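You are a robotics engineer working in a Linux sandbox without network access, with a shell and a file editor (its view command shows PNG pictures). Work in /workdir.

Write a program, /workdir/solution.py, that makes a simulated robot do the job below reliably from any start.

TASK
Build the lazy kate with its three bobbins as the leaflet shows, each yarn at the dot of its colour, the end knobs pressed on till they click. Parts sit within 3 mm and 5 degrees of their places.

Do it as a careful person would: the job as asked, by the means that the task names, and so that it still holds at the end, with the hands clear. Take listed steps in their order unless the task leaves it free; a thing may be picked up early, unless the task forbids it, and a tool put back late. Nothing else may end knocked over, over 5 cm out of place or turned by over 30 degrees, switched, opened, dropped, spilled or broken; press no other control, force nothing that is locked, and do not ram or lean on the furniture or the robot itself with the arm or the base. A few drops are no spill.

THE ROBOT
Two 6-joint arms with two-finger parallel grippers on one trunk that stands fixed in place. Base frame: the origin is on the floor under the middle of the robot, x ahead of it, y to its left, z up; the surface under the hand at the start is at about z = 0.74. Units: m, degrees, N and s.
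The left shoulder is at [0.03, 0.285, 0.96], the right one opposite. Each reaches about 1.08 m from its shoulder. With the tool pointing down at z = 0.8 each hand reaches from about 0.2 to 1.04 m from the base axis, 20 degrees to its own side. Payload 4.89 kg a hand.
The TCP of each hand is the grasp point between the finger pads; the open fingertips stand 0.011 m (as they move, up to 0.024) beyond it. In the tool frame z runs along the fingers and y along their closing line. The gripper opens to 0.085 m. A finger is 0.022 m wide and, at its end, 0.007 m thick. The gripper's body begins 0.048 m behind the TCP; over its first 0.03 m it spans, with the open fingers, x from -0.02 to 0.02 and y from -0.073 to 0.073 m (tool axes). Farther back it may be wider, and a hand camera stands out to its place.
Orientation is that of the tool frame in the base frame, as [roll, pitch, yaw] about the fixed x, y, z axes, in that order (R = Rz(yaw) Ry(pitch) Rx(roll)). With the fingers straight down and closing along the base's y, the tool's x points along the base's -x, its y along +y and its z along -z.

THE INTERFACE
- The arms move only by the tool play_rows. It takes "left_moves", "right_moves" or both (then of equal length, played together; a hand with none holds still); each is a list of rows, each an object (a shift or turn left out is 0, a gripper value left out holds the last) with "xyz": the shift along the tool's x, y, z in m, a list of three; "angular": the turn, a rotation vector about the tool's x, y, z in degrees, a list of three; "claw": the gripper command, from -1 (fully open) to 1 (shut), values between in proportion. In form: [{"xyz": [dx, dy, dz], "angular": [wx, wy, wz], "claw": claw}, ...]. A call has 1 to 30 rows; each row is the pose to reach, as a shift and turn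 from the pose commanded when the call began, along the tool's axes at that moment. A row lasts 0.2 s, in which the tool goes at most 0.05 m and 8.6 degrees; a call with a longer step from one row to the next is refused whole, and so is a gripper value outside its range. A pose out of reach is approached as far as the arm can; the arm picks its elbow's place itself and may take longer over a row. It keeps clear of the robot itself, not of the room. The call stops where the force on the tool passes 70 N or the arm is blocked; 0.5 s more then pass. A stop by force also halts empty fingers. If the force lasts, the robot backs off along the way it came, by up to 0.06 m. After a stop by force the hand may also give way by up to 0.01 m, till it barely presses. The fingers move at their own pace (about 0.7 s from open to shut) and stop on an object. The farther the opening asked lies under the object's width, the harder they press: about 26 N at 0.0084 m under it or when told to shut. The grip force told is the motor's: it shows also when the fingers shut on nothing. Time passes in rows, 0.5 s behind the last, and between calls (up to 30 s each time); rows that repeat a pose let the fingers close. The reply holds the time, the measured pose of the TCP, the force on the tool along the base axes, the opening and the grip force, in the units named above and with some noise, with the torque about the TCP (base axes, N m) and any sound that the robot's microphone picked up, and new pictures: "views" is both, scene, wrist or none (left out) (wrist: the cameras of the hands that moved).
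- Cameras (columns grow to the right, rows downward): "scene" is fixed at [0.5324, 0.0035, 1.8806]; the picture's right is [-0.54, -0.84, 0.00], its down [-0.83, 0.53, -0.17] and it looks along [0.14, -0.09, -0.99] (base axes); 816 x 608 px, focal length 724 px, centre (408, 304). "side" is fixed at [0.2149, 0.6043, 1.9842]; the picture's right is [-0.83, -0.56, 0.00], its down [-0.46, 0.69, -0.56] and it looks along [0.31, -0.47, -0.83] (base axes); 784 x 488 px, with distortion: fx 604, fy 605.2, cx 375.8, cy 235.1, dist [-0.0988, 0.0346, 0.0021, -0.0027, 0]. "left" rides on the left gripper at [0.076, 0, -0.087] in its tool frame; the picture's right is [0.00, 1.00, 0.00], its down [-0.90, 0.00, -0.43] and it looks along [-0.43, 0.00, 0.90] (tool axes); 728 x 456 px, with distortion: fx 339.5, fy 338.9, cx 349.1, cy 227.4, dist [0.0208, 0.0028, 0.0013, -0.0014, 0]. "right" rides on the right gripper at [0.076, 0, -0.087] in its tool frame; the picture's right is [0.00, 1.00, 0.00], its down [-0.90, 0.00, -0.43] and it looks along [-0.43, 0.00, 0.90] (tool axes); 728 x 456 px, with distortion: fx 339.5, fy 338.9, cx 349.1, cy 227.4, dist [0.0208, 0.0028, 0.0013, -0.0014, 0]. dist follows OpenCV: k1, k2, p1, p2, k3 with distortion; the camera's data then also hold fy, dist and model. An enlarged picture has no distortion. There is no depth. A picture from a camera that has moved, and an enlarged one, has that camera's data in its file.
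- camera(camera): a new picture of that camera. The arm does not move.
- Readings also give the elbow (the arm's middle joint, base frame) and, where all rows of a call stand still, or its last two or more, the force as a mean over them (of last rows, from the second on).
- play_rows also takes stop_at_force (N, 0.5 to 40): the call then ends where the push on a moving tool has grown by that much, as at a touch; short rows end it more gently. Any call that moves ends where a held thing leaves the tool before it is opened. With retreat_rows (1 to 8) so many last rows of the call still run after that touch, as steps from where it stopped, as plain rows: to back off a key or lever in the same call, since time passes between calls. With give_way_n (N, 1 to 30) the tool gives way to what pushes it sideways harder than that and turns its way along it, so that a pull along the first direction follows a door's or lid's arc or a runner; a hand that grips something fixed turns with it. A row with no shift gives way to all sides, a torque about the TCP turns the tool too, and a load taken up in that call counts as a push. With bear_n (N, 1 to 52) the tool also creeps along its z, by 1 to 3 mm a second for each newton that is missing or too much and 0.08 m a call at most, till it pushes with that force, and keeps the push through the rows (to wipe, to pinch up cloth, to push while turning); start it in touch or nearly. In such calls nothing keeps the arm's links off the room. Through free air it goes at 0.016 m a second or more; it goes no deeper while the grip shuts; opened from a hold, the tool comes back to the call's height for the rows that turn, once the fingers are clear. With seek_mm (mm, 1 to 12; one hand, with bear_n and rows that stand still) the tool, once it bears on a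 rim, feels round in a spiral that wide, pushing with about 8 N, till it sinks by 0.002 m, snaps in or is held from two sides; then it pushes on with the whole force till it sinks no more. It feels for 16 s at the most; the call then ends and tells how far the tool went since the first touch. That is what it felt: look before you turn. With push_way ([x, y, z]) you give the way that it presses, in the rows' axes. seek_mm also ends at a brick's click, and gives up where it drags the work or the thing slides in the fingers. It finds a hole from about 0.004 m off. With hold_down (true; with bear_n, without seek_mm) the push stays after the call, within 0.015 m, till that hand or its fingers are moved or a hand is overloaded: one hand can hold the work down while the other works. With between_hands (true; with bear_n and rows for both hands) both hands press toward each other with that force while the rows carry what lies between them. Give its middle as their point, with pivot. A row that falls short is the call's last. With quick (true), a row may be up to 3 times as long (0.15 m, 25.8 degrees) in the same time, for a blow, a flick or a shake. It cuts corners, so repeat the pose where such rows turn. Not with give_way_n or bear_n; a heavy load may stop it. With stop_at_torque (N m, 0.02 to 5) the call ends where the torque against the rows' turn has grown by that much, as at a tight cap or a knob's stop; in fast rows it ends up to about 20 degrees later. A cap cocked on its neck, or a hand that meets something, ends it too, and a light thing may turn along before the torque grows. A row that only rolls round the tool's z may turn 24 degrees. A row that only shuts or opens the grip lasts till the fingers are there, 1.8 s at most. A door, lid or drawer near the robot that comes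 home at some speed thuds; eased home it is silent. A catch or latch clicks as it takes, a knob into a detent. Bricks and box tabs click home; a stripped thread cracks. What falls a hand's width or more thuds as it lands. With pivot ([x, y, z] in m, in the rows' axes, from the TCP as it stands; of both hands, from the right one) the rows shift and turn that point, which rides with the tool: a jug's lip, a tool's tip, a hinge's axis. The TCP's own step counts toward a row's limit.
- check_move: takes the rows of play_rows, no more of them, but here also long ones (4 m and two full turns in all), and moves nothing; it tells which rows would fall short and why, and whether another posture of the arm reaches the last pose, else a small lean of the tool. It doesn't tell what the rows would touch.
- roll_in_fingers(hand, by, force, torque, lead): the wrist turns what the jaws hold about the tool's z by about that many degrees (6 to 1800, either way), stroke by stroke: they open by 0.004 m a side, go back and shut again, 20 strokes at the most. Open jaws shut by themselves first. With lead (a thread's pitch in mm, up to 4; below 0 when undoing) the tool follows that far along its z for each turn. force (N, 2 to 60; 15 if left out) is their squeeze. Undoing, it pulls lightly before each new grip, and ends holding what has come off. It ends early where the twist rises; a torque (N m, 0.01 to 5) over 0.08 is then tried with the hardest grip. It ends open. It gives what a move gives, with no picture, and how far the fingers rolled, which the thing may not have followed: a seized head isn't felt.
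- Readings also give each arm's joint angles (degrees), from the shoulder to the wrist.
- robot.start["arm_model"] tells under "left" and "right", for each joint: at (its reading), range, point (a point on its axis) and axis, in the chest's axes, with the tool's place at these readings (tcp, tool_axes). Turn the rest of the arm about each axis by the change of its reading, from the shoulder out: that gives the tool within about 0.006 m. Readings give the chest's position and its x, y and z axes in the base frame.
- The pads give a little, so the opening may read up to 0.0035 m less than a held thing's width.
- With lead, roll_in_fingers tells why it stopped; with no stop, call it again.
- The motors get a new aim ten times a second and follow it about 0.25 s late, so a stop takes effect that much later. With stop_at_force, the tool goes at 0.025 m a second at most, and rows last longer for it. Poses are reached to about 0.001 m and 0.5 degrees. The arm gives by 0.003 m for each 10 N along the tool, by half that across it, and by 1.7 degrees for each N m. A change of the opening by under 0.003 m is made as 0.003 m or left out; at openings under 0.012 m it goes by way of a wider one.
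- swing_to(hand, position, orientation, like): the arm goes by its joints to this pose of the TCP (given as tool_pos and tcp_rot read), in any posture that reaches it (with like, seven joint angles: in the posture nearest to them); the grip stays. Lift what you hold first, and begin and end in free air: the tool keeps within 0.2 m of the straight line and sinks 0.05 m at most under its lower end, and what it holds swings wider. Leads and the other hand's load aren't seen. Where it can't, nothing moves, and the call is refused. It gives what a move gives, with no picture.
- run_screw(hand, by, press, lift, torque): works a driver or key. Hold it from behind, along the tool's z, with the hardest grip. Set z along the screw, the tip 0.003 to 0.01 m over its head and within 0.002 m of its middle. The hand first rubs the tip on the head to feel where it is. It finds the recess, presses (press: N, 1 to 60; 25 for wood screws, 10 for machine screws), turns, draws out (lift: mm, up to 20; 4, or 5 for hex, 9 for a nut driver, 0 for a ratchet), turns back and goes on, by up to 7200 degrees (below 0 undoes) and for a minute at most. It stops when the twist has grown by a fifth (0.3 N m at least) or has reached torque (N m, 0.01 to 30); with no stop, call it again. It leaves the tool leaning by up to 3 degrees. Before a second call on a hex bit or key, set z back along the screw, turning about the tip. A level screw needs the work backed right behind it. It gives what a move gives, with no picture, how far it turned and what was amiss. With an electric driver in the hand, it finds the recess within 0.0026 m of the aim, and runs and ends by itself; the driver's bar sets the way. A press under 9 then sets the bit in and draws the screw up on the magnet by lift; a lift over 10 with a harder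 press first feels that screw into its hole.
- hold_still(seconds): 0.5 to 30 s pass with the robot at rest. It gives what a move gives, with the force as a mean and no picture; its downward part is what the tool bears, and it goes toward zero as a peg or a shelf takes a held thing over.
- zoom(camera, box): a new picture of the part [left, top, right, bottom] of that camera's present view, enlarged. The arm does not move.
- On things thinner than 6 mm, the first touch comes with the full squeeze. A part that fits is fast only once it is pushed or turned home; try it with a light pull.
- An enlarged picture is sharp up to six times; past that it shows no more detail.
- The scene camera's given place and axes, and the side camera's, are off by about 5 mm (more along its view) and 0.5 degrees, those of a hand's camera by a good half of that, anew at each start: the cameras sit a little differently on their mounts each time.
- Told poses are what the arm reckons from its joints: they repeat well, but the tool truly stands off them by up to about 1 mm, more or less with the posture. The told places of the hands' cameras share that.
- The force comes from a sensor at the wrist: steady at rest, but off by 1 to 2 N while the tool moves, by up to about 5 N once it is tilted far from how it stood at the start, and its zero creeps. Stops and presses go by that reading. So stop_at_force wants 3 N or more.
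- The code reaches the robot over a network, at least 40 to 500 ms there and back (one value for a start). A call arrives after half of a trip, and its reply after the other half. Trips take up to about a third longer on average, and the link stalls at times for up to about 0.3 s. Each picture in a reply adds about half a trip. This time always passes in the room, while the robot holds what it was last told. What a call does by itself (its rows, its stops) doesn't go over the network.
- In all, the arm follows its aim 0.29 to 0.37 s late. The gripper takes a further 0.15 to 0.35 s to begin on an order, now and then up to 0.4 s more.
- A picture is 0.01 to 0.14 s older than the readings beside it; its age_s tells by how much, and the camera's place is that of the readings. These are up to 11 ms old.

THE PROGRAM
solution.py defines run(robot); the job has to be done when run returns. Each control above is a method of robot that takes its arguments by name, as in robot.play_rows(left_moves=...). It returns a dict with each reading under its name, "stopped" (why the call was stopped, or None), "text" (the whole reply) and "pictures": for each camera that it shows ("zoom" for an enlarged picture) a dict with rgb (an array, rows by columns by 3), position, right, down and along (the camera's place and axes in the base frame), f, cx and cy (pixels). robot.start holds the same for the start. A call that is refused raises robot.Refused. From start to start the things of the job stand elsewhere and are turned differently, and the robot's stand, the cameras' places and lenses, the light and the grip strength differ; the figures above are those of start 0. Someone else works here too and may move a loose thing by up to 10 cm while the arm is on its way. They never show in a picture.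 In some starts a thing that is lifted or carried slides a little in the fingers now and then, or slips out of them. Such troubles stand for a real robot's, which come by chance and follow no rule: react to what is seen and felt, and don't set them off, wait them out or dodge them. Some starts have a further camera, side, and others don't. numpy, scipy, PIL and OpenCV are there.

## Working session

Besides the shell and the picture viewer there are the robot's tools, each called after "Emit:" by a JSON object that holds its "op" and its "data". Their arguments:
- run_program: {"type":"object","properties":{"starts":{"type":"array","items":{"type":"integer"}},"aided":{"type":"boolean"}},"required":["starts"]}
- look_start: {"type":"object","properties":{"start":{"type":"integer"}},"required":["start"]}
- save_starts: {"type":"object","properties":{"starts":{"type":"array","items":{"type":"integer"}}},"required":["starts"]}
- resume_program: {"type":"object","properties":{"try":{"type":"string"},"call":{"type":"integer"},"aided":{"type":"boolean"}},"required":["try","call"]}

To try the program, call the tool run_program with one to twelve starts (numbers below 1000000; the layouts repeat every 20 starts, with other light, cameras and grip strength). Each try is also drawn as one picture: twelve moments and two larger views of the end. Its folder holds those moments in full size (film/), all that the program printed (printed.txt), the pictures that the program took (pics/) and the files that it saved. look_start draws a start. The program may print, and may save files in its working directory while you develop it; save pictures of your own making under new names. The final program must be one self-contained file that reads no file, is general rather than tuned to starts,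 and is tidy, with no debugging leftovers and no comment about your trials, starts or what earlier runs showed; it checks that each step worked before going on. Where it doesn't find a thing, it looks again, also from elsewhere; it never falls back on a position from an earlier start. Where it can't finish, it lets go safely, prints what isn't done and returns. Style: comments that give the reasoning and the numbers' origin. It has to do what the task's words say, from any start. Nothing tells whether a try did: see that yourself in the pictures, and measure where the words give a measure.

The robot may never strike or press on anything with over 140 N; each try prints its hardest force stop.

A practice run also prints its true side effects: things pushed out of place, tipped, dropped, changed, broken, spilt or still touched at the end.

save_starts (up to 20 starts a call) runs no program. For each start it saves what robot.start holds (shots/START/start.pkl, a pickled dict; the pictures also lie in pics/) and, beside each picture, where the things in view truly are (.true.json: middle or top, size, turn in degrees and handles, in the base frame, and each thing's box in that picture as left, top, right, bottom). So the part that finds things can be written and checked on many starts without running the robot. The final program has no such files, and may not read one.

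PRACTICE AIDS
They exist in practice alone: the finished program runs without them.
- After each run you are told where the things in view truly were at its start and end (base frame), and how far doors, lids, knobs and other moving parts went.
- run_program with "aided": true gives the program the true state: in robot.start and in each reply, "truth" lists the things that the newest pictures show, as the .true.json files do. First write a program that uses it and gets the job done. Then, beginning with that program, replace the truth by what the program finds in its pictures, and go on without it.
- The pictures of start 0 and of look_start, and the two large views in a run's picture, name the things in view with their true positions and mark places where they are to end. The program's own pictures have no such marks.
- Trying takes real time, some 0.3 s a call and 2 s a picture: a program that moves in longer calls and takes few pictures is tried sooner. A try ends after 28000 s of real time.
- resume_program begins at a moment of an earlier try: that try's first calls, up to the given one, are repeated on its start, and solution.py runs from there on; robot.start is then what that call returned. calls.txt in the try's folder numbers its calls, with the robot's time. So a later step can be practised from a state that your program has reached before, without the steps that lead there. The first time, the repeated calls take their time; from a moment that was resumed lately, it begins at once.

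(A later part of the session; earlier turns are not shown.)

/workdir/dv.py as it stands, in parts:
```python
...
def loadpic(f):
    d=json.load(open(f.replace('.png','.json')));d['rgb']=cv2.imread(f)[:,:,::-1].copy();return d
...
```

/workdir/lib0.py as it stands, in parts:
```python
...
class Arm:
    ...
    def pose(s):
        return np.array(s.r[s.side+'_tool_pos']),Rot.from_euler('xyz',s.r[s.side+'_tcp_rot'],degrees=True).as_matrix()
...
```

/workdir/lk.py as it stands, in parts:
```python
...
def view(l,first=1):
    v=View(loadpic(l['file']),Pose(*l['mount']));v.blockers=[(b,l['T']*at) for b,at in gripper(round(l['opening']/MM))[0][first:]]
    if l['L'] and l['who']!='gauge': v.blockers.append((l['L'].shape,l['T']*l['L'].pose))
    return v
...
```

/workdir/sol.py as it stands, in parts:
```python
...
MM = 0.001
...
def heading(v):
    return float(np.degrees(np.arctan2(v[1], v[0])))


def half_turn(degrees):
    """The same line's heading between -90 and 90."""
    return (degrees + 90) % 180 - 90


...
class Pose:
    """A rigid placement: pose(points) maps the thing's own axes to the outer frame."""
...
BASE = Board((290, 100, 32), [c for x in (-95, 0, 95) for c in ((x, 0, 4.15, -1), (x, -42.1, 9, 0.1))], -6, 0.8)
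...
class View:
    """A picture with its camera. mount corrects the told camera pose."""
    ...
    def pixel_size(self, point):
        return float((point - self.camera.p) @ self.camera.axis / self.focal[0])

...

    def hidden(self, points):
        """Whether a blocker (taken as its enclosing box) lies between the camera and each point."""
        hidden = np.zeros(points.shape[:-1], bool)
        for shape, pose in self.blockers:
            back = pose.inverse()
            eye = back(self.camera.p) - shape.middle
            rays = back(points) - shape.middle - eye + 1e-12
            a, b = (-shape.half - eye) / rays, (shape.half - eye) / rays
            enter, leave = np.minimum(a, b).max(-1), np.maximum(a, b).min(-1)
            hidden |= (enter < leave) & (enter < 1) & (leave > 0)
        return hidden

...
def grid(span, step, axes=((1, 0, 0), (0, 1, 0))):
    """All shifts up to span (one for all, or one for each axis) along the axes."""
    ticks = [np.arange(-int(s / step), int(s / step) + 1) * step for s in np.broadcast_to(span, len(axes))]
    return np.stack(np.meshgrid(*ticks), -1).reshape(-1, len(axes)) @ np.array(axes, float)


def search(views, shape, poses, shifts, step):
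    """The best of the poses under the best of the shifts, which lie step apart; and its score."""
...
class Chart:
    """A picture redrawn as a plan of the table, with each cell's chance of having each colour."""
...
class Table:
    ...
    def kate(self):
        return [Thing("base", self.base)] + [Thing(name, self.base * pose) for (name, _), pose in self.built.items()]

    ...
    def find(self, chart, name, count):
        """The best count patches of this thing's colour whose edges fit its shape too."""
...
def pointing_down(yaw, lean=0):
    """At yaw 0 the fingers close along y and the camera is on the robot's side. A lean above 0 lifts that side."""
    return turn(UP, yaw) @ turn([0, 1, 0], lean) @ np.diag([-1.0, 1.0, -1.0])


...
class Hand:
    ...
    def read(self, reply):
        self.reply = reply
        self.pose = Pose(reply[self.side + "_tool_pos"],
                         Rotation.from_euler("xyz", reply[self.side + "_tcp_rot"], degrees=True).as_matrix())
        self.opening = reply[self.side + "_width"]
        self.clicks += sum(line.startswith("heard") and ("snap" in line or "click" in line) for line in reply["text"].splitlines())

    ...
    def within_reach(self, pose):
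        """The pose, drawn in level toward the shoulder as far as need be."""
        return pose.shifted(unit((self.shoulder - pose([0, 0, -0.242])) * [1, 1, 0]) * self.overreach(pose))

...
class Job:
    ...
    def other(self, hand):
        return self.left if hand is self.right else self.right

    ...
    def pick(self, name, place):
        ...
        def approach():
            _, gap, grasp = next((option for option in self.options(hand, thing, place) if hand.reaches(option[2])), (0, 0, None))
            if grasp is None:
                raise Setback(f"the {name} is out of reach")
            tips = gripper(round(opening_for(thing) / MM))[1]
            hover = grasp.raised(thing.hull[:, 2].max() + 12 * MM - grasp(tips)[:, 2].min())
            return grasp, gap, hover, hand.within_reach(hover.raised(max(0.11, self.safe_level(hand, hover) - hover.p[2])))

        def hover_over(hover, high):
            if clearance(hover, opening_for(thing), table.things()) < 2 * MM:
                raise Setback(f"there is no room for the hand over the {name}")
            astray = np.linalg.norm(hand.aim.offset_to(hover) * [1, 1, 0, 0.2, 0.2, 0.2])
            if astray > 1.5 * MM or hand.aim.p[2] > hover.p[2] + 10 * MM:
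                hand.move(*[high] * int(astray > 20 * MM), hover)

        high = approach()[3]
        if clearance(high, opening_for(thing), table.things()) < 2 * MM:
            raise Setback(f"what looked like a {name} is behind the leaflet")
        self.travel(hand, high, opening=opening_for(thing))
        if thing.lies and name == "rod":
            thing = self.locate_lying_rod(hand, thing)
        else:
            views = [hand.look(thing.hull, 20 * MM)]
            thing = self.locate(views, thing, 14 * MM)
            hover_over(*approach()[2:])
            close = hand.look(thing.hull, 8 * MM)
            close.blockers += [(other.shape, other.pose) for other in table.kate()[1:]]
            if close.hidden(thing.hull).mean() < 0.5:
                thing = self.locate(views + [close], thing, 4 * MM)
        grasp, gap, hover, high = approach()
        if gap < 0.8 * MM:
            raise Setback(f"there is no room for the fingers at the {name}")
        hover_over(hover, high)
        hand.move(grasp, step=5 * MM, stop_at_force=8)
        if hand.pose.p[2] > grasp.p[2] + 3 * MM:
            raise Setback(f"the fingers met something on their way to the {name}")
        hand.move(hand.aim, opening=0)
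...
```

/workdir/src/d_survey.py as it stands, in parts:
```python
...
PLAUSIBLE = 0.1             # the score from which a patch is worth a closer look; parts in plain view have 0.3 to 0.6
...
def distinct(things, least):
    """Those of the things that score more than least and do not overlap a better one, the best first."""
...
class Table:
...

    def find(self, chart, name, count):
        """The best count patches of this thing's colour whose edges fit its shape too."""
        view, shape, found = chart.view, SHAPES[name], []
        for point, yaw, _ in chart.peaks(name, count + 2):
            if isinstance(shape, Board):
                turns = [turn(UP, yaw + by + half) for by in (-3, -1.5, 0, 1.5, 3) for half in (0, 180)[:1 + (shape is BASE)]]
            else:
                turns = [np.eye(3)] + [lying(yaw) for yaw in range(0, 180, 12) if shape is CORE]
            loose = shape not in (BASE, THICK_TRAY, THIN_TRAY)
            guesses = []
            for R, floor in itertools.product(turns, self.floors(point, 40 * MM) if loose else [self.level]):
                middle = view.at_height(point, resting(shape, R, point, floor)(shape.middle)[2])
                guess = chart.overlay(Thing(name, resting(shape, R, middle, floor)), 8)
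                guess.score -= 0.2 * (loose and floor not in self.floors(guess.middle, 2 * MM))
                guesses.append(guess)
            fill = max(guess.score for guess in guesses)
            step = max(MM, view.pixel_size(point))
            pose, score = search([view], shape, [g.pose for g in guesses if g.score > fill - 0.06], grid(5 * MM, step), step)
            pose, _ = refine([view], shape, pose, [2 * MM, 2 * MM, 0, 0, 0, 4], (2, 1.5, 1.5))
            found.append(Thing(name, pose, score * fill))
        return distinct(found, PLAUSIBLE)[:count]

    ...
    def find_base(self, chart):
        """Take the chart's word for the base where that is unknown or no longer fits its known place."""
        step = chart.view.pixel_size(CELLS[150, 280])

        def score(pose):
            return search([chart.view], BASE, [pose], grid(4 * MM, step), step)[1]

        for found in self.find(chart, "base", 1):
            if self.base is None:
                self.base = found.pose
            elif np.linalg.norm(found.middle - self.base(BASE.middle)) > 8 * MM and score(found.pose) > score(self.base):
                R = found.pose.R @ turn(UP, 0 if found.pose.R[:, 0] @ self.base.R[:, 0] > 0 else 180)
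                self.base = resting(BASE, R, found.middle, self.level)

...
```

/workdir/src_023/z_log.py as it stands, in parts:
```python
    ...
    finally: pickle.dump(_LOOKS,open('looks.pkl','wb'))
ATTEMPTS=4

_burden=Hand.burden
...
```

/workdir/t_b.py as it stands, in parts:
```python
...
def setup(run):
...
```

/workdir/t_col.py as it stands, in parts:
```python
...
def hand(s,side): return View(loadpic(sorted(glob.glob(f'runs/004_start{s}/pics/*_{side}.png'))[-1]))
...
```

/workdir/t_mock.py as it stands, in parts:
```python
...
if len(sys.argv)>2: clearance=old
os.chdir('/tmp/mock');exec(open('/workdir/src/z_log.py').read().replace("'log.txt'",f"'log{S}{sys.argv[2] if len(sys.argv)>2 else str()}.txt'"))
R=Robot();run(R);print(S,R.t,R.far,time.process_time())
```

```bash
cd /workdir && f(){ sed -n '/== add/,$p' runs/$1/log.txt | grep -v "hand_charts\| fly \|fit fitted\|look_round" | cut -c1-200; }; echo ---165; f 027_start165; echo ---167; f 028_start167 | head -60; echo ---162; cut -c1-200 runs/029_start162/log.txt | head -30
```

```text
---165
== add ['flange', 1]
    options left yaw 50 lean 55 rating 3.0 gap 4.9
    options right yaw 50 lean 55 rating 3.0 gap 4.9
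    options right yaw 50 lean 55 rating 3.0 gap 4.9
    look pick call 28
    fit locate 0.00 [ 0.6047 -0.0386  0.7824] d [ -1.2   0.9 -18.7] lean [0. 0.] n4 0.0s
    fit locate 0.00 [ 0.6038 -0.0408  0.7872] d [ -4.3  -8.2 -14.5] lean [9.9 0. ] n264 0.4s
!! locate the flange is not where it was
!! pick the flange is not where it was
!! add the flange is not where it was
== add ['flange', 1]
    options left yaw -80 lean 0 rating 3.3 gap 5.0
    options right yaw -80 lean 0 rating 3.3 gap 5.0
    options right yaw -80 lean 0 rating 3.3 gap 5.0
    look pick call 33
    fit locate 0.58 [ 0.7292 -0.0814  0.7818] d [ 1.   1.5 -0.7] lean [ 0.1 -0.1] n4 0.1s
    fit locate 0.43 [ 0.7288 -0.0794  0.7881] d [  1.6  -7.1 -13.6] lean [-0.5 -0.2] n264 2.2s
    locate flange [ 0.7292 -0.0814  0.7768] axis [ 0. -0.  1.]
    options right yaw -80 lean 0 rating 2.8 gap 5.5
   r 656.5 hover_over [ 0.7292 -0.0814  0.8104] e [ 0.1 -0.4 -0.5] [ 0.  -0.1  0.1] F [-1.5, 0.5, 1.5] w 0.068  
    look pick call 36
    options right yaw -80 lean 0 rating 2.8 gap 5.5
   r 660.1 pick [ 0.7292 -0.0814  0.7933] e [-0.1 -0.6 -0.1] [ 0.  -0.1  0.1] F [-0.6, -0.4, 1.1] w 0.068 {'stop_at_force': 8} 
   r 662.3 pick [ 0.7291 -0.0816  0.7933] e [-0.  -0.3  0.3] [ 0.  -0.1  0.1] F [-1.0, 0.0, 1.4] w 0.0552 {'opening': 0} 
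    pick [ 0.5  0.  11.8] [-0.  0.]
    look gauge call 41
    gauge [-0.2  0.9 12. ] [-1.1 -1. ] yaw 180.0
    look sight_tip call 42
    fit sight_tip 0.53 [0.6631 0.0363 0.9034] d [-1.3  1.5 -0.1] lean [-0.5  0.1] n1 0.1s
   r 669.0 poise [0.6626 0.0356 0.9374] e [ 0.4 -0.1 -0.3] [-0.   0.2 -0.3] F [-1.6, 0.5, 1.6] w 0.0552  
   r 674.4 lower [0.6628 0.0356 0.8865] e [ 0.1  0.2 -0.2] [-0.1  0.1 -0.2] F [-1.6, 0.8, 2.2] w 0.0552 {'stop_at_force': 7} 
    lower depth 39.1 of 39.0 off [-0.2 -0.1]
   r 676.9 release [0.6628 0.0357 0.9541] e [ 0.4  0.2 -0. ] [-0.1  0.1  0.4] F [-0.9, 0.5, 0.8] w 0.068 {'opening': np.float64(0.068)} 
    look confirm call 46
    fit confirm 0.61 [0.6634 0.0365 0.8741] d [ 0.4  0.2 -1.3] lean [0.  0.1] n1 0.1s
== add ['flange', 2]
    options left yaw 50 lean 55 rating 2.7 gap 5.2
    options right yaw 50 lean 55 rating 2.7 gap 5.2
    options right yaw 50 lean 55 rating 2.7 gap 5.2
    look pick call 49
    fit locate 0.00 [ 0.6048 -0.0386  0.7824] d [ -1.3   0.9 -18.7] lean [0. 0.] n4 0.0s
    fit locate 0.00 [ 0.6039 -0.0408  0.7872] d [ -4.4  -8.3 -14.5] lean [9.9 0. ] n264 0.5s
!! locate the flange is not where it was
!! pick the flange is not where it was
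!! add the flange is not where it was
== add ['flange', 2]
    options left yaw 50 lean 50 rating 2.4 gap 5.5
    options right yaw 50 lean 50 rating 2.4 gap 5.5
    options right yaw 50 lean 50 rating 2.4 gap 5.5
    look pick call 54
    fit locate 0.14 [ 0.6125 -0.0403  0.8002] d [ 6.8 -1.2 -0.1] lean [-28.  -33.7] n4 0.1s
    fit locate 0.60 [ 0.618  -0.0408  0.799 ] d [10.8 -7.9 -2.7] lean [ 37.7 -19.6] n264 0.8s
    locate flange [ 0.6147 -0.0391  0.7956] axis [ 0.66 -0.34  0.67]
    options right yaw 21 lean 39 rating 14.3 gap 8.6
   r 699.3 hover_over [ 0.6233 -0.0478  0.8702] e [ 0.4 -0.1  0. ] [-0.1 -0.   0.1] F [-1.7, 0.4, 2.0] w 0.068  
    look pick call 57
    fit locate 0.00 [ 0.6289 -0.021   0.768 ] d [-4.4  4.2  0.1] lean [ 37.2 -20.1] n2 0.1s
    fit locate 0.19 [ 0.6214 -0.0212  0.7681] d [-7.2 -0.6 -1.6] lean [-48.4  -0.4] n132 0.8s
!! locate the flange is not where it was
!! pick the flange is not where it was
!! add the flange is not where it was
    look sight_base call 61
    fit sight_base 0.51 [0.6645 0.0345 0.7724] d [ 1.4 -1.7  0. ] lean [-0.  0.] n3 0.1s
== add ['flange', 2]
    options left yaw 50 lean 50 rating 2.9 gap 5.0
    options right yaw 50 lean 50 rating 2.9 gap 5.0
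    options right yaw 50 lean 50 rating 2.9 gap 5.0
    look pick call 65
    fit locate 0.17 [ 0.5959 -0.0255  0.8003] d [-9.7 13.8 -0. ] lean [-27.8 -33.9] n4 0.1s
    fit locate 0.45 [ 0.6228 -0.0188  0.7695] d [ 15.7  14.2 -32.2] lean [ 24.4 -42.6] n264 0.8s
    locate flange [ 0.6206 -0.0151  0.7669] axis [ 0.43 -0.74  0.52]
    options right yaw -25 lean 59 rating 27.9 gap -4.3
!! pick there is no room for the hand over the flange
!! add there is no room for the hand over the flange
== add ['flange', 2]
    options left yaw 50 lean 15 rating 32.3 gap -11.4
    options right yaw 50 lean 15 rating 32.3 gap -11.4
    options right yaw 50 lean 15 rating 32.3 gap -11.4
    look pick call 88
    fit locate 0.30 [ 0.6244 -0.0155  0.7506] d [  4.1  -0.  -31.8] lean [ 0.  -0.2] n4 0.1s
    fit locate 0.46 [ 0.6216 -0.0196  0.7676] d [  6.5  -2.4 -34.1] lean [-25.4 -29.9] n264 2.5s
    locate flange [ 0.6238 -0.017   0.764 ] axis [-0.44 -0.52  0.73]
    options right yaw 50 lean 43 rating 6.8 gap 1.2
   r 780.0 hover_over [ 0.6165 -0.0256  0.8181] e [ 0.3  0.2 -0.5] [-0.2  0.   0. ] F [-1.7, 1.3, 1.2] w 0.068  
    look pick call 91
    fit locate 0.55 [ 0.62   -0.0214  0.7671] d [  6.1   6.3 -31.8] lean [-25.1 -32.5] n4 0.2s
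    fit locate 0.64 [ 0.6201 -0.0212  0.7666] d [  4.9   0.5 -35.1] lean [-28.  -35.5] n264 1.8s
    locate flange [ 0.6226 -0.0181  0.7636] axis [-0.49 -0.62  0.62]
    options right yaw 49 lean 52 rating 4.0 gap 4.3
   r 784.9 hover_over [ 0.6145 -0.0284  0.83  ] e [ 0.4 -0.1 -0.4] [ 0.2  0.  -0.1] F [-1.7, 1.3, 1.0] w 0.068  
   r 788.0 pick [ 0.6145 -0.0284  0.7738] e [ 0.2  0.2 -0.4] [ 0.2  0.  -0.1] F [-1.0, 1.2, 1.0] w 0.068 {'stop_at_force': 8} 
   r 790.4 pick [ 0.6146 -0.0283  0.7736] e [ 0.1  0.1 -0.3] [ 0.1  0.  -0.1] F [-1.2, 1.1, 1.3] w 0.0557 {'opening': 0} 
    pick [-0.2  0.  11.1] [-0.1  0. ]
    look gauge call 97
    gauge [-0.6  0.8 10.8] [ 1.  -0.8] yaw -180.0
    look sight_tip call 98
    fit sight_tip 0.51 [ 0.737  -0.0233  0.9034] d [-0.8  2.6 -0.1] lean [-0.6  0.1] n1 0.1s
   r 797.0 poise [ 0.7366 -0.024   0.9362] e [-0.4  0.5  0.5] [ 0.1 -0.1  0.1] F [-0.6, 0.1, 0.9] w 0.0557  
   r 802.4 lower [ 0.7364 -0.0238  0.8849] e [0.2 0.2 0.3] [ 0.1 -0.1  0.1] F [-0.8, 0.0, 1.3] w 0.0557 {'stop_at_force': 7} 
    lower depth 39.0 of 39.0 off [-0.1 -0.4]
   r 804.9 release [ 0.7365 -0.0237  0.9541] e [-0.6 -0.4  0.1] [ 0. -0.  0.] F [-1.1, -0.1, 1.2] w 0.0685 {'opening': np.float64(0.068)} 
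    look confirm call 102
    fit confirm 0.51 [ 0.7373 -0.0232  0.8741] d [ 0.4  0.2 -1.3] lean [0.  0.1] n1 0.0s
---167
== add ['bar', 1]
    options left yaw -8 lean 0 rating 4.7 gap 9.1
    options right yaw -8 lean 30 rating 11.6 gap 3.8
    options left yaw -8 lean 0 rating 4.7 gap 9.1
    look pick call 28
    fit locate 0.79 [0.6195 0.3542 0.7789] d [-3.1 -2.8 -0.3] lean [ 0.3 -0. ] n17 0.4s
    locate bar [0.6195 0.3542 0.7729] axis [-0.  0.  1.]
    options left yaw -8 lean 0 rating 6.0 gap 5.7
   l 673.9 hover_over [0.5561 0.3634 0.8134] e [0.5 0.2 0.1] [-0.2 -0.1 -0.4] F [0.0, -0.1, -0.1] w 0.0379  
    look pick call 31
    options left yaw -8 lean 0 rating 6.0 gap 5.7
   l 676.1 pick [0.5561 0.3634 0.7925] e [ 0.1  0.4 -0.3] [-0.2 -0.1  0.2] F [0.6, 0.2, -0.4] w 0.0379 {'stop_at_force': 8} 
   l 678.0 pick [0.5562 0.3636 0.7924] e [ 0.1  0.1 -0.1] [0.1 0.1 0.1] F [0.4, 0.1, 0.1] w 0.026 {'opening': 0} 
    pick [-63.9  -0.   13.3] [ 0.1 -0. ]
   l 683.8 bridge [0.5546 0.0837 1.0726] e [-0.3 -0.3 -0.1] [ 0.1 -0.1 -0.1] F [0.7, -0.5, -0.7] w 0.026  
    look sight_tip call 37
    fit sight_tip 0.49 [ 0.5316 -0.0206  0.9022] d [-0.4  0.6 -0. ] lean [ 0.1 -0.1] n1 0.1s
    look sight_tip call 38
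    fit sight_tip 0.40 [ 0.6269 -0.0129  0.9022] d [ 0.6  0.2 -0. ] lean [0.1 0.2] n1 0.0s
    look sight_tip call 39
    fit sight_tip 0.30 [ 0.7217 -0.0055  0.9022] d [ 0. -0.  0.] lean [0. 0.] n1 0.0s
   l 686.3 bridge [0.5589 0.0289 0.9576] e [-0.1  0.1 -0.4] [ 0.  -0.1 -0.2] F [0.2, -0.1, -0.6] w 0.026  
    look gauge call 41
    gauge [-63.6  -1.   14. ] [ 0.  -0.1] yaw 179.9
    look sight_tip call 42
    fit sight_tip 0.47 [ 0.5316 -0.021   0.9022] d [-0.7 -0.5 -0.1] lean [-0.1  0.1] n1 0.1s
   l 689.0 poise [ 0.5631 -0.0173  0.9402] e [-0.  -0.5  0. ] [ 0.1 -0.1 -0. ] F [0.2, 0.1, -0.6] w 0.026  
   l 690.2 line_up [ 0.5631 -0.0171  0.9383] e [ 0.1 -0.6 -0.3] [-0.   0.4 -0. ] F [0.4, 0.0, -0.1] w 0.026  
   l 691.5 line_up [ 0.5631 -0.0171  0.9358] e [0.2 0.2 0.3] [ 0.1  0.1 -0. ] F [0.7, -0.1, -0.7] w 0.026  
   l 692.7 line_up [ 0.563  -0.0173  0.9339] e [ 0.4  0.3 -0. ] [ 0.2  0.1 -0. ] F [0.3, 0.0, -0.4] w 0.026  
   l 693.9 line_up [ 0.563  -0.0174  0.9319] e [-1.  -0.  -0.3] [-0.2 -0.2 -0. ] F [0.3, -0.2, 0.0] w 0.026  
    burden [-0.3     0.0681]
   l 697.4 lower [ 0.5626 -0.0174  0.9238] e [ 0.  -0.3  1.9] [-0.1 -0.6 -0. ] F [0.2, -0.3, 2.9] w 0.026 {'stop_at_force': 7} 
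    lower depth 2.5 of 4.5 off [0.2 0.5]
    burden [ 2.8   -0.214]
   l 702.8 bridge [0.5546 0.0851 1.073 ] e [ 0.7 -0.2  0. ] [0.  0.2 0.1] F [0.4, 0.0, -0.8] w 0.026  
    look sight_tip call 53
    fit sight_tip 0.47 [ 0.5317 -0.0209  0.9022] d [ 0.1  0.1 -0. ] lean [ 0.1 -0.1] n1 0.1s
    look sight_tip call 54
    fit sight_tip 0.42 [ 0.6271 -0.0132  0.9022] d [ 0.7  0.2 -0. ] lean [0.  0.2] n1 0.0s
    look sight_tip call 55
    fit sight_tip 0.31 [ 0.7218 -0.0057  0.9022] d [0. 0. 0.] lean [-0.  0.] n1 0.0s
   l 705.2 bridge [0.559  0.0302 0.958 ] e [ 0.1  0.3 -0.6] [ 0.   0.2 -0. ] F [0.4, -0.1, -0.8] w 0.026  
    look gauge call 57
    gauge [-63.6  -1.   14. ] [ 0.  -0.3] yaw 179.9
    look sight_tip call 58
    fit sight_tip 0.47 [ 0.5315 -0.0209  0.9022] d [-0.8 -0.1 -0. ] lean [ 0.1 -0. ] n1 0.1s
   l 707.9 poise [ 0.5632 -0.0172  0.9402] e [-0.4  0.2 -0.6] [-0.  -0.2  0.2] F [0.3, -0.1, -0.4] w 0.026  
   l 709.1 line_up [ 0.5633 -0.0173  0.9381] e [-0.2 -0.3 -0.1] [-0.  -0.3  0.2] F [0.0, 0.0, -0.1] w 0.026  
    burden [-0.2    -0.0017]
   l 712.8 lower [ 0.5632 -0.0174  0.9238] e [-0.6  0.   0.2] [-0.  -0.2  0.1] F [0.7, -0.4, -0.2] w 0.026 {'stop_at_force': 7} 
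    lower depth 4.2 of 4.5 off [ 0.5 -0. ]
    burden [-0.4     0.0382]
   l 717.3 lower [ 0.563  -0.0174  0.899 ] e [ 0.3 -0.5  3.1] [-0.1  0.1  0.1] F [0.0, -0.2, 6.4] w 0.026 {'stop_at_force': 7} 
    lower depth 26.1 of 29.0 off [-0.1  0.5]
   l 720.2 release [ 0.5631 -0.0176  0.9529] e [ 0.2  0.1 -1. ] [0.  0.1 0. ] F [0.6, -0.2, -0.4] w 0.0379 {'opening': np.float64(0.038000000000000006)} 
    look confirm call 67
    fit confirm 0.49 [ 0.6268 -0.0132  0.8873] d [ 0.5  0.1 -2. ] lean [-0.3  0. ] n1 0.0s
---162
   l 818.0 fly [0.33 0.55 1.12] e [1.5 0.2 3. ] [ 0.2  0.3 -0.5] F [0.0, -1.2, 0.4] w 0.0 {'opening': None} 
   l 821.7 fly [0.62 0.4  1.08] e [1.1 0.3 1.9] [ 0.2 -0.1  0.1] F [0.3, -0.2, 0.8] w 0.0 {'opening': None} 
    look hand_charts call 4
   l 825.4 fly [0.62 0.1  1.08] e [0.2 0.4 0.6] [ 0.2 -0.1  0.1] F [0.1, -0.6, 0.2] w 0.0 {'opening': None} 
    look hand_charts call 6
   l 829.2 fly [0.8  0.4  1.08] e [ 0.5  0.9 -0.2] [-0.1 -0.   0. ] F [0.7, -1.0, 0.9] w 0.0 {'opening': None} 
    look hand_charts call 8
   l 832.7 fly [0.8  0.1  1.08] e [ 0.1 -0.3 -0.4] [-0. -0.  0.] F [0.6, -0.6, 0.5] w 0.0 {'opening': None} 
    look hand_charts call 10
   l 838.0 fly [0.33 0.55 1.12] e [ 0.3 -0.1  0.2] [-0.  -0.1  0. ] F [0.3, -0.7, 0.7] w 0.0 {'opening': None} 
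   r 840.6 fly [ 0.62 -0.4   1.08] e [-0.4  0.2 -0.7] [-0.2 -0.1 -0. ] F [0.5, 0.4, -0.2] w 0.0852 {'opening': None} 
    look hand_charts call 13
   r 844.7 fly [ 0.6397 -0.0532  1.0101] e [-0.4  0.4  0.5] [ 0.1 -0.  -0. ] F [0.8, 0.6, -0.5] w 0.0852 {'opening': 0.085} 
    look calibrate call 15
    fit calibrate 0.30 [ 0.6639 -0.0515  0.7689] d [ -1.3 -10.1  -3.1] lean [ 0.1 -0. ] n10 0.3s
   r 848.3 fly [ 0.6619 -0.0459  0.9496] e [ 0.  -0.3 -0.4] [-0.   0.3  0.1] F [0.6, 1.1, -0.6] w 0.0852 {'opening': 0.085} 
    look calibrate call 17
    fit calibrate 0.36 [ 0.6634 -0.0561  0.7684] d [-0.5 -4.7 -0.4] lean [-0.2 -0.2] n1 0.1s
   r 852.0 fly [ 0.7528 -0.0521  0.9369] e [-0.2 -0.2  0.1] [-0.  -0.1 -0. ] F [0.6, 0.9, 0.4] w 0.0852 {'opening': 0.085} 
    look calibrate call 19
    fit calibrate 0.36 [ 0.6626 -0.0514  0.7674] d [-1.2  0.  -1.4] lean [0.1 0. ] n1 0.1s
   r 855.7 fly [ 0.6619 -0.057   0.9496] e [-0.1  0.7  0.4] [-0.2  0.2 -0.2] F [1.1, 0.5, -0.5] w 0.0852 {'opening': 0.085} 
    look calibrate call 21
    fit calibrate 0.16 [ 0.6583 -0.048   0.7671] d [-5.5  3.5 -1.8] lean [-0.1  0. ] n1 0.0s
!! calibrate the base is not where it was
!! prepare the base is not where it was
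   r 861.0 fly [ 0.33 -0.55  1.12] e [ 0.3 -1.7 -1. ] [ 0.1 -0.1  0.1] F [0.8, 0.7, -0.6] w 0.0852 {'opening': None} 
   l 864.5 fly [0.62 0.4  1.08] e [0.7 0.3 0.2] [-0.   0.1  0. ] F [0.1, -0.5, 1.2] w 0.0 {'opening': None} 
    look hand_charts call 25
   l 868.1 fly [0.62 0.1  1.08] e [-0.5  0.2 -0.4] [-0.   0.1  0. ] F [0.0, -0.2, 1.2] w 0.0 {'opening': None} 
```

```bash
cd /workdir && python - <<'E'
def sub(f,a,b,n=1):
    s=open(f).read();assert s.count(a)==n,(f,a,s.count(a));open(f,'w').write(s.replace(a,b))
F='src/f_job.py';C='src/c_view.py'
sub(C,'''    def hidden(self, points):
''','''    def hidden(self, points, blockers=None):
''')
sub(C,'for shape, pose in self.blockers:','for shape, pose in self.blockers if blockers is None else blockers:')
sub(F,'''            close.blockers += [(other.shape, other.pose) for other in table.kate()[1:]]
            if close.hidden(thing.hull).mean() < 0.5:
''','''            if close.hidden(thing.hull, [(built.shape, built.pose) for built in table.kate()[1:]]).mean() < 0.3:
''')
sub(F,'''        high = approach()[3]
        if clearance''','''        high = approach()[3]
        if high.R[2, 0] < -0.3:     # with the camera's side so low, it would look past the thing
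            high = hand.within_reach(Pose(high.p, pointing_down(heading(-high.R[:, 0]))))
        if clearance''')
E
python build.py; cat > t_a.py <<'E'
from t_b import *
import sol
for run in sorted(glob.glob('runs/023_*')+glob.glob('runs/011_*')):
    t,mount,fs=setup(run[5:]);out=[]
    for f in fs[3:][-3:]:
        ch=Chart(View(loadpic(f),mount));sol.PLAUSIBLE=0
        r=t.find(ch,'base',1);sol.PLAUSIBLE=0.1
        step=ch.view.pixel_size(t.base.p)
        out.append((f[-13:-10],[(round(k.score,2),round(np.linalg.norm(k.middle-t.base(BASE.middle))*1000),round(half_turn(heading(k.pose.R[:,0])-heading(t.base.R[:,0])))) for k in r],round(search([ch.view],BASE,[t.base],grid(4*MM,step),step)[1],2)))
    print(run,out)
E
python t_a.py
```

```text
runs/011_start112 [('342', [(0.15, 0, 0)], 0.41), ('348', [(0.15, 0, 0)], 0.41), ('356', [(0.14, 0, 0)], 0.41)]
runs/011_start113 []
runs/011_start114 [('200', [(0.28, 0, 0)], 0.52), ('218', [(0.28, 0, 0)], 0.52), ('346', [(0.14, 0, 0)], 0.43)]
runs/011_start115 []
runs/011_start116 [('197', [(0.27, 0, 0)], 0.45)]
runs/011_start117 []
runs/011_start118 [('237', [(0.19, 0, 0)], 0.36), ('286', [(0.19, 0, 0)], 0.36)]
runs/011_start119 []
runs/011_start120 [('103', [(0.31, 0, 0)], 0.53)]
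runs/011_start121 []
runs/011_start126 []
runs/011_start128 [('128', [(0.3, 0, 0)], 0.6)]
runs/023_start160 [('332', [(0.16, 0, 0)], 0.41), ('333', [(0.16, 0, 0)], 0.42), ('337', [(0.17, 0, 0)], 0.41)]
runs/023_start161 [('454', [(0.12, 0, 0)], 0.4), ('455', [(0.12, 0, 0)], 0.41), ('459', [(0.12, 0, 0)], 0.4)]
runs/023_start162 [('618', [(0.09, 0, 0)], 0.29), ('619', [(0.1, 0, 0)], 0.29), ('623', [(0.1, 0, 0)], 0.29)]
runs/023_start163 [('157', [(0.45, 0, 0)], 0.61), ('163', [(0.44, 0, 0)], 0.6), ('172', [(0.44, 0, 0)], 0.6)]
runs/023_start164 [('158', [(0.3, 0, 0)], 0.56), ('163', [(0.3, 0, 0)], 0.56), ('171', [(0.3, 0, 0)], 0.56)]
runs/023_start165 [('440', [(0.12, 0, 0)], 0.34), ('448', [(0.12, 0, 0)], 0.34), ('459', [(0.12, 0, 0)], 0.33)]
runs/023_start166 [('322', [(0.13, 0, 0)], 0.43), ('451', [(0.11, 0, 0)], 0.39), ('487', [(0.11, 0, 0)], 0.39)]
runs/023_start167 [('454', [(0.1, 0, 0)], 0.36), ('463', [(0.1, 0, 0)], 0.35), ('475', [(0.1, 0, 0)], 0.34)]
```

```bash
cd /workdir && python - <<'E'
def sub(f,a,b,n=1):
    s=open(f).read();assert s.count(a)==n,(f,a,s.count(a));open(f,'w').write(s.replace(a,b))
D='src/d_survey.py';F='src/f_job.py'
sub(D,'def find(self, chart, name, count):','def find(self, chart, name, count, least=PLAUSIBLE):')
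sub(D,'return distinct(found, PLAUSIBLE)[:count]','return distinct(found, least)[:count]')
sub(D,'''        for found in self.find(chart, "base", 1):
''','''        for found in self.find(chart, "base", 1, 0 if self.built else PLAUSIBLE):       # the bobbins cover much of its colour
''')
sub('src/z_log.py','ATTEMPTS=4\n','ATTEMPTS=6\n')
E
python build.py src/z_log.py; cp -r src src_030; python t_mock.py 8
```

```text
The lazy kate is built.
8 521.8000000000001 0.8992932128091692 64.509472652
```

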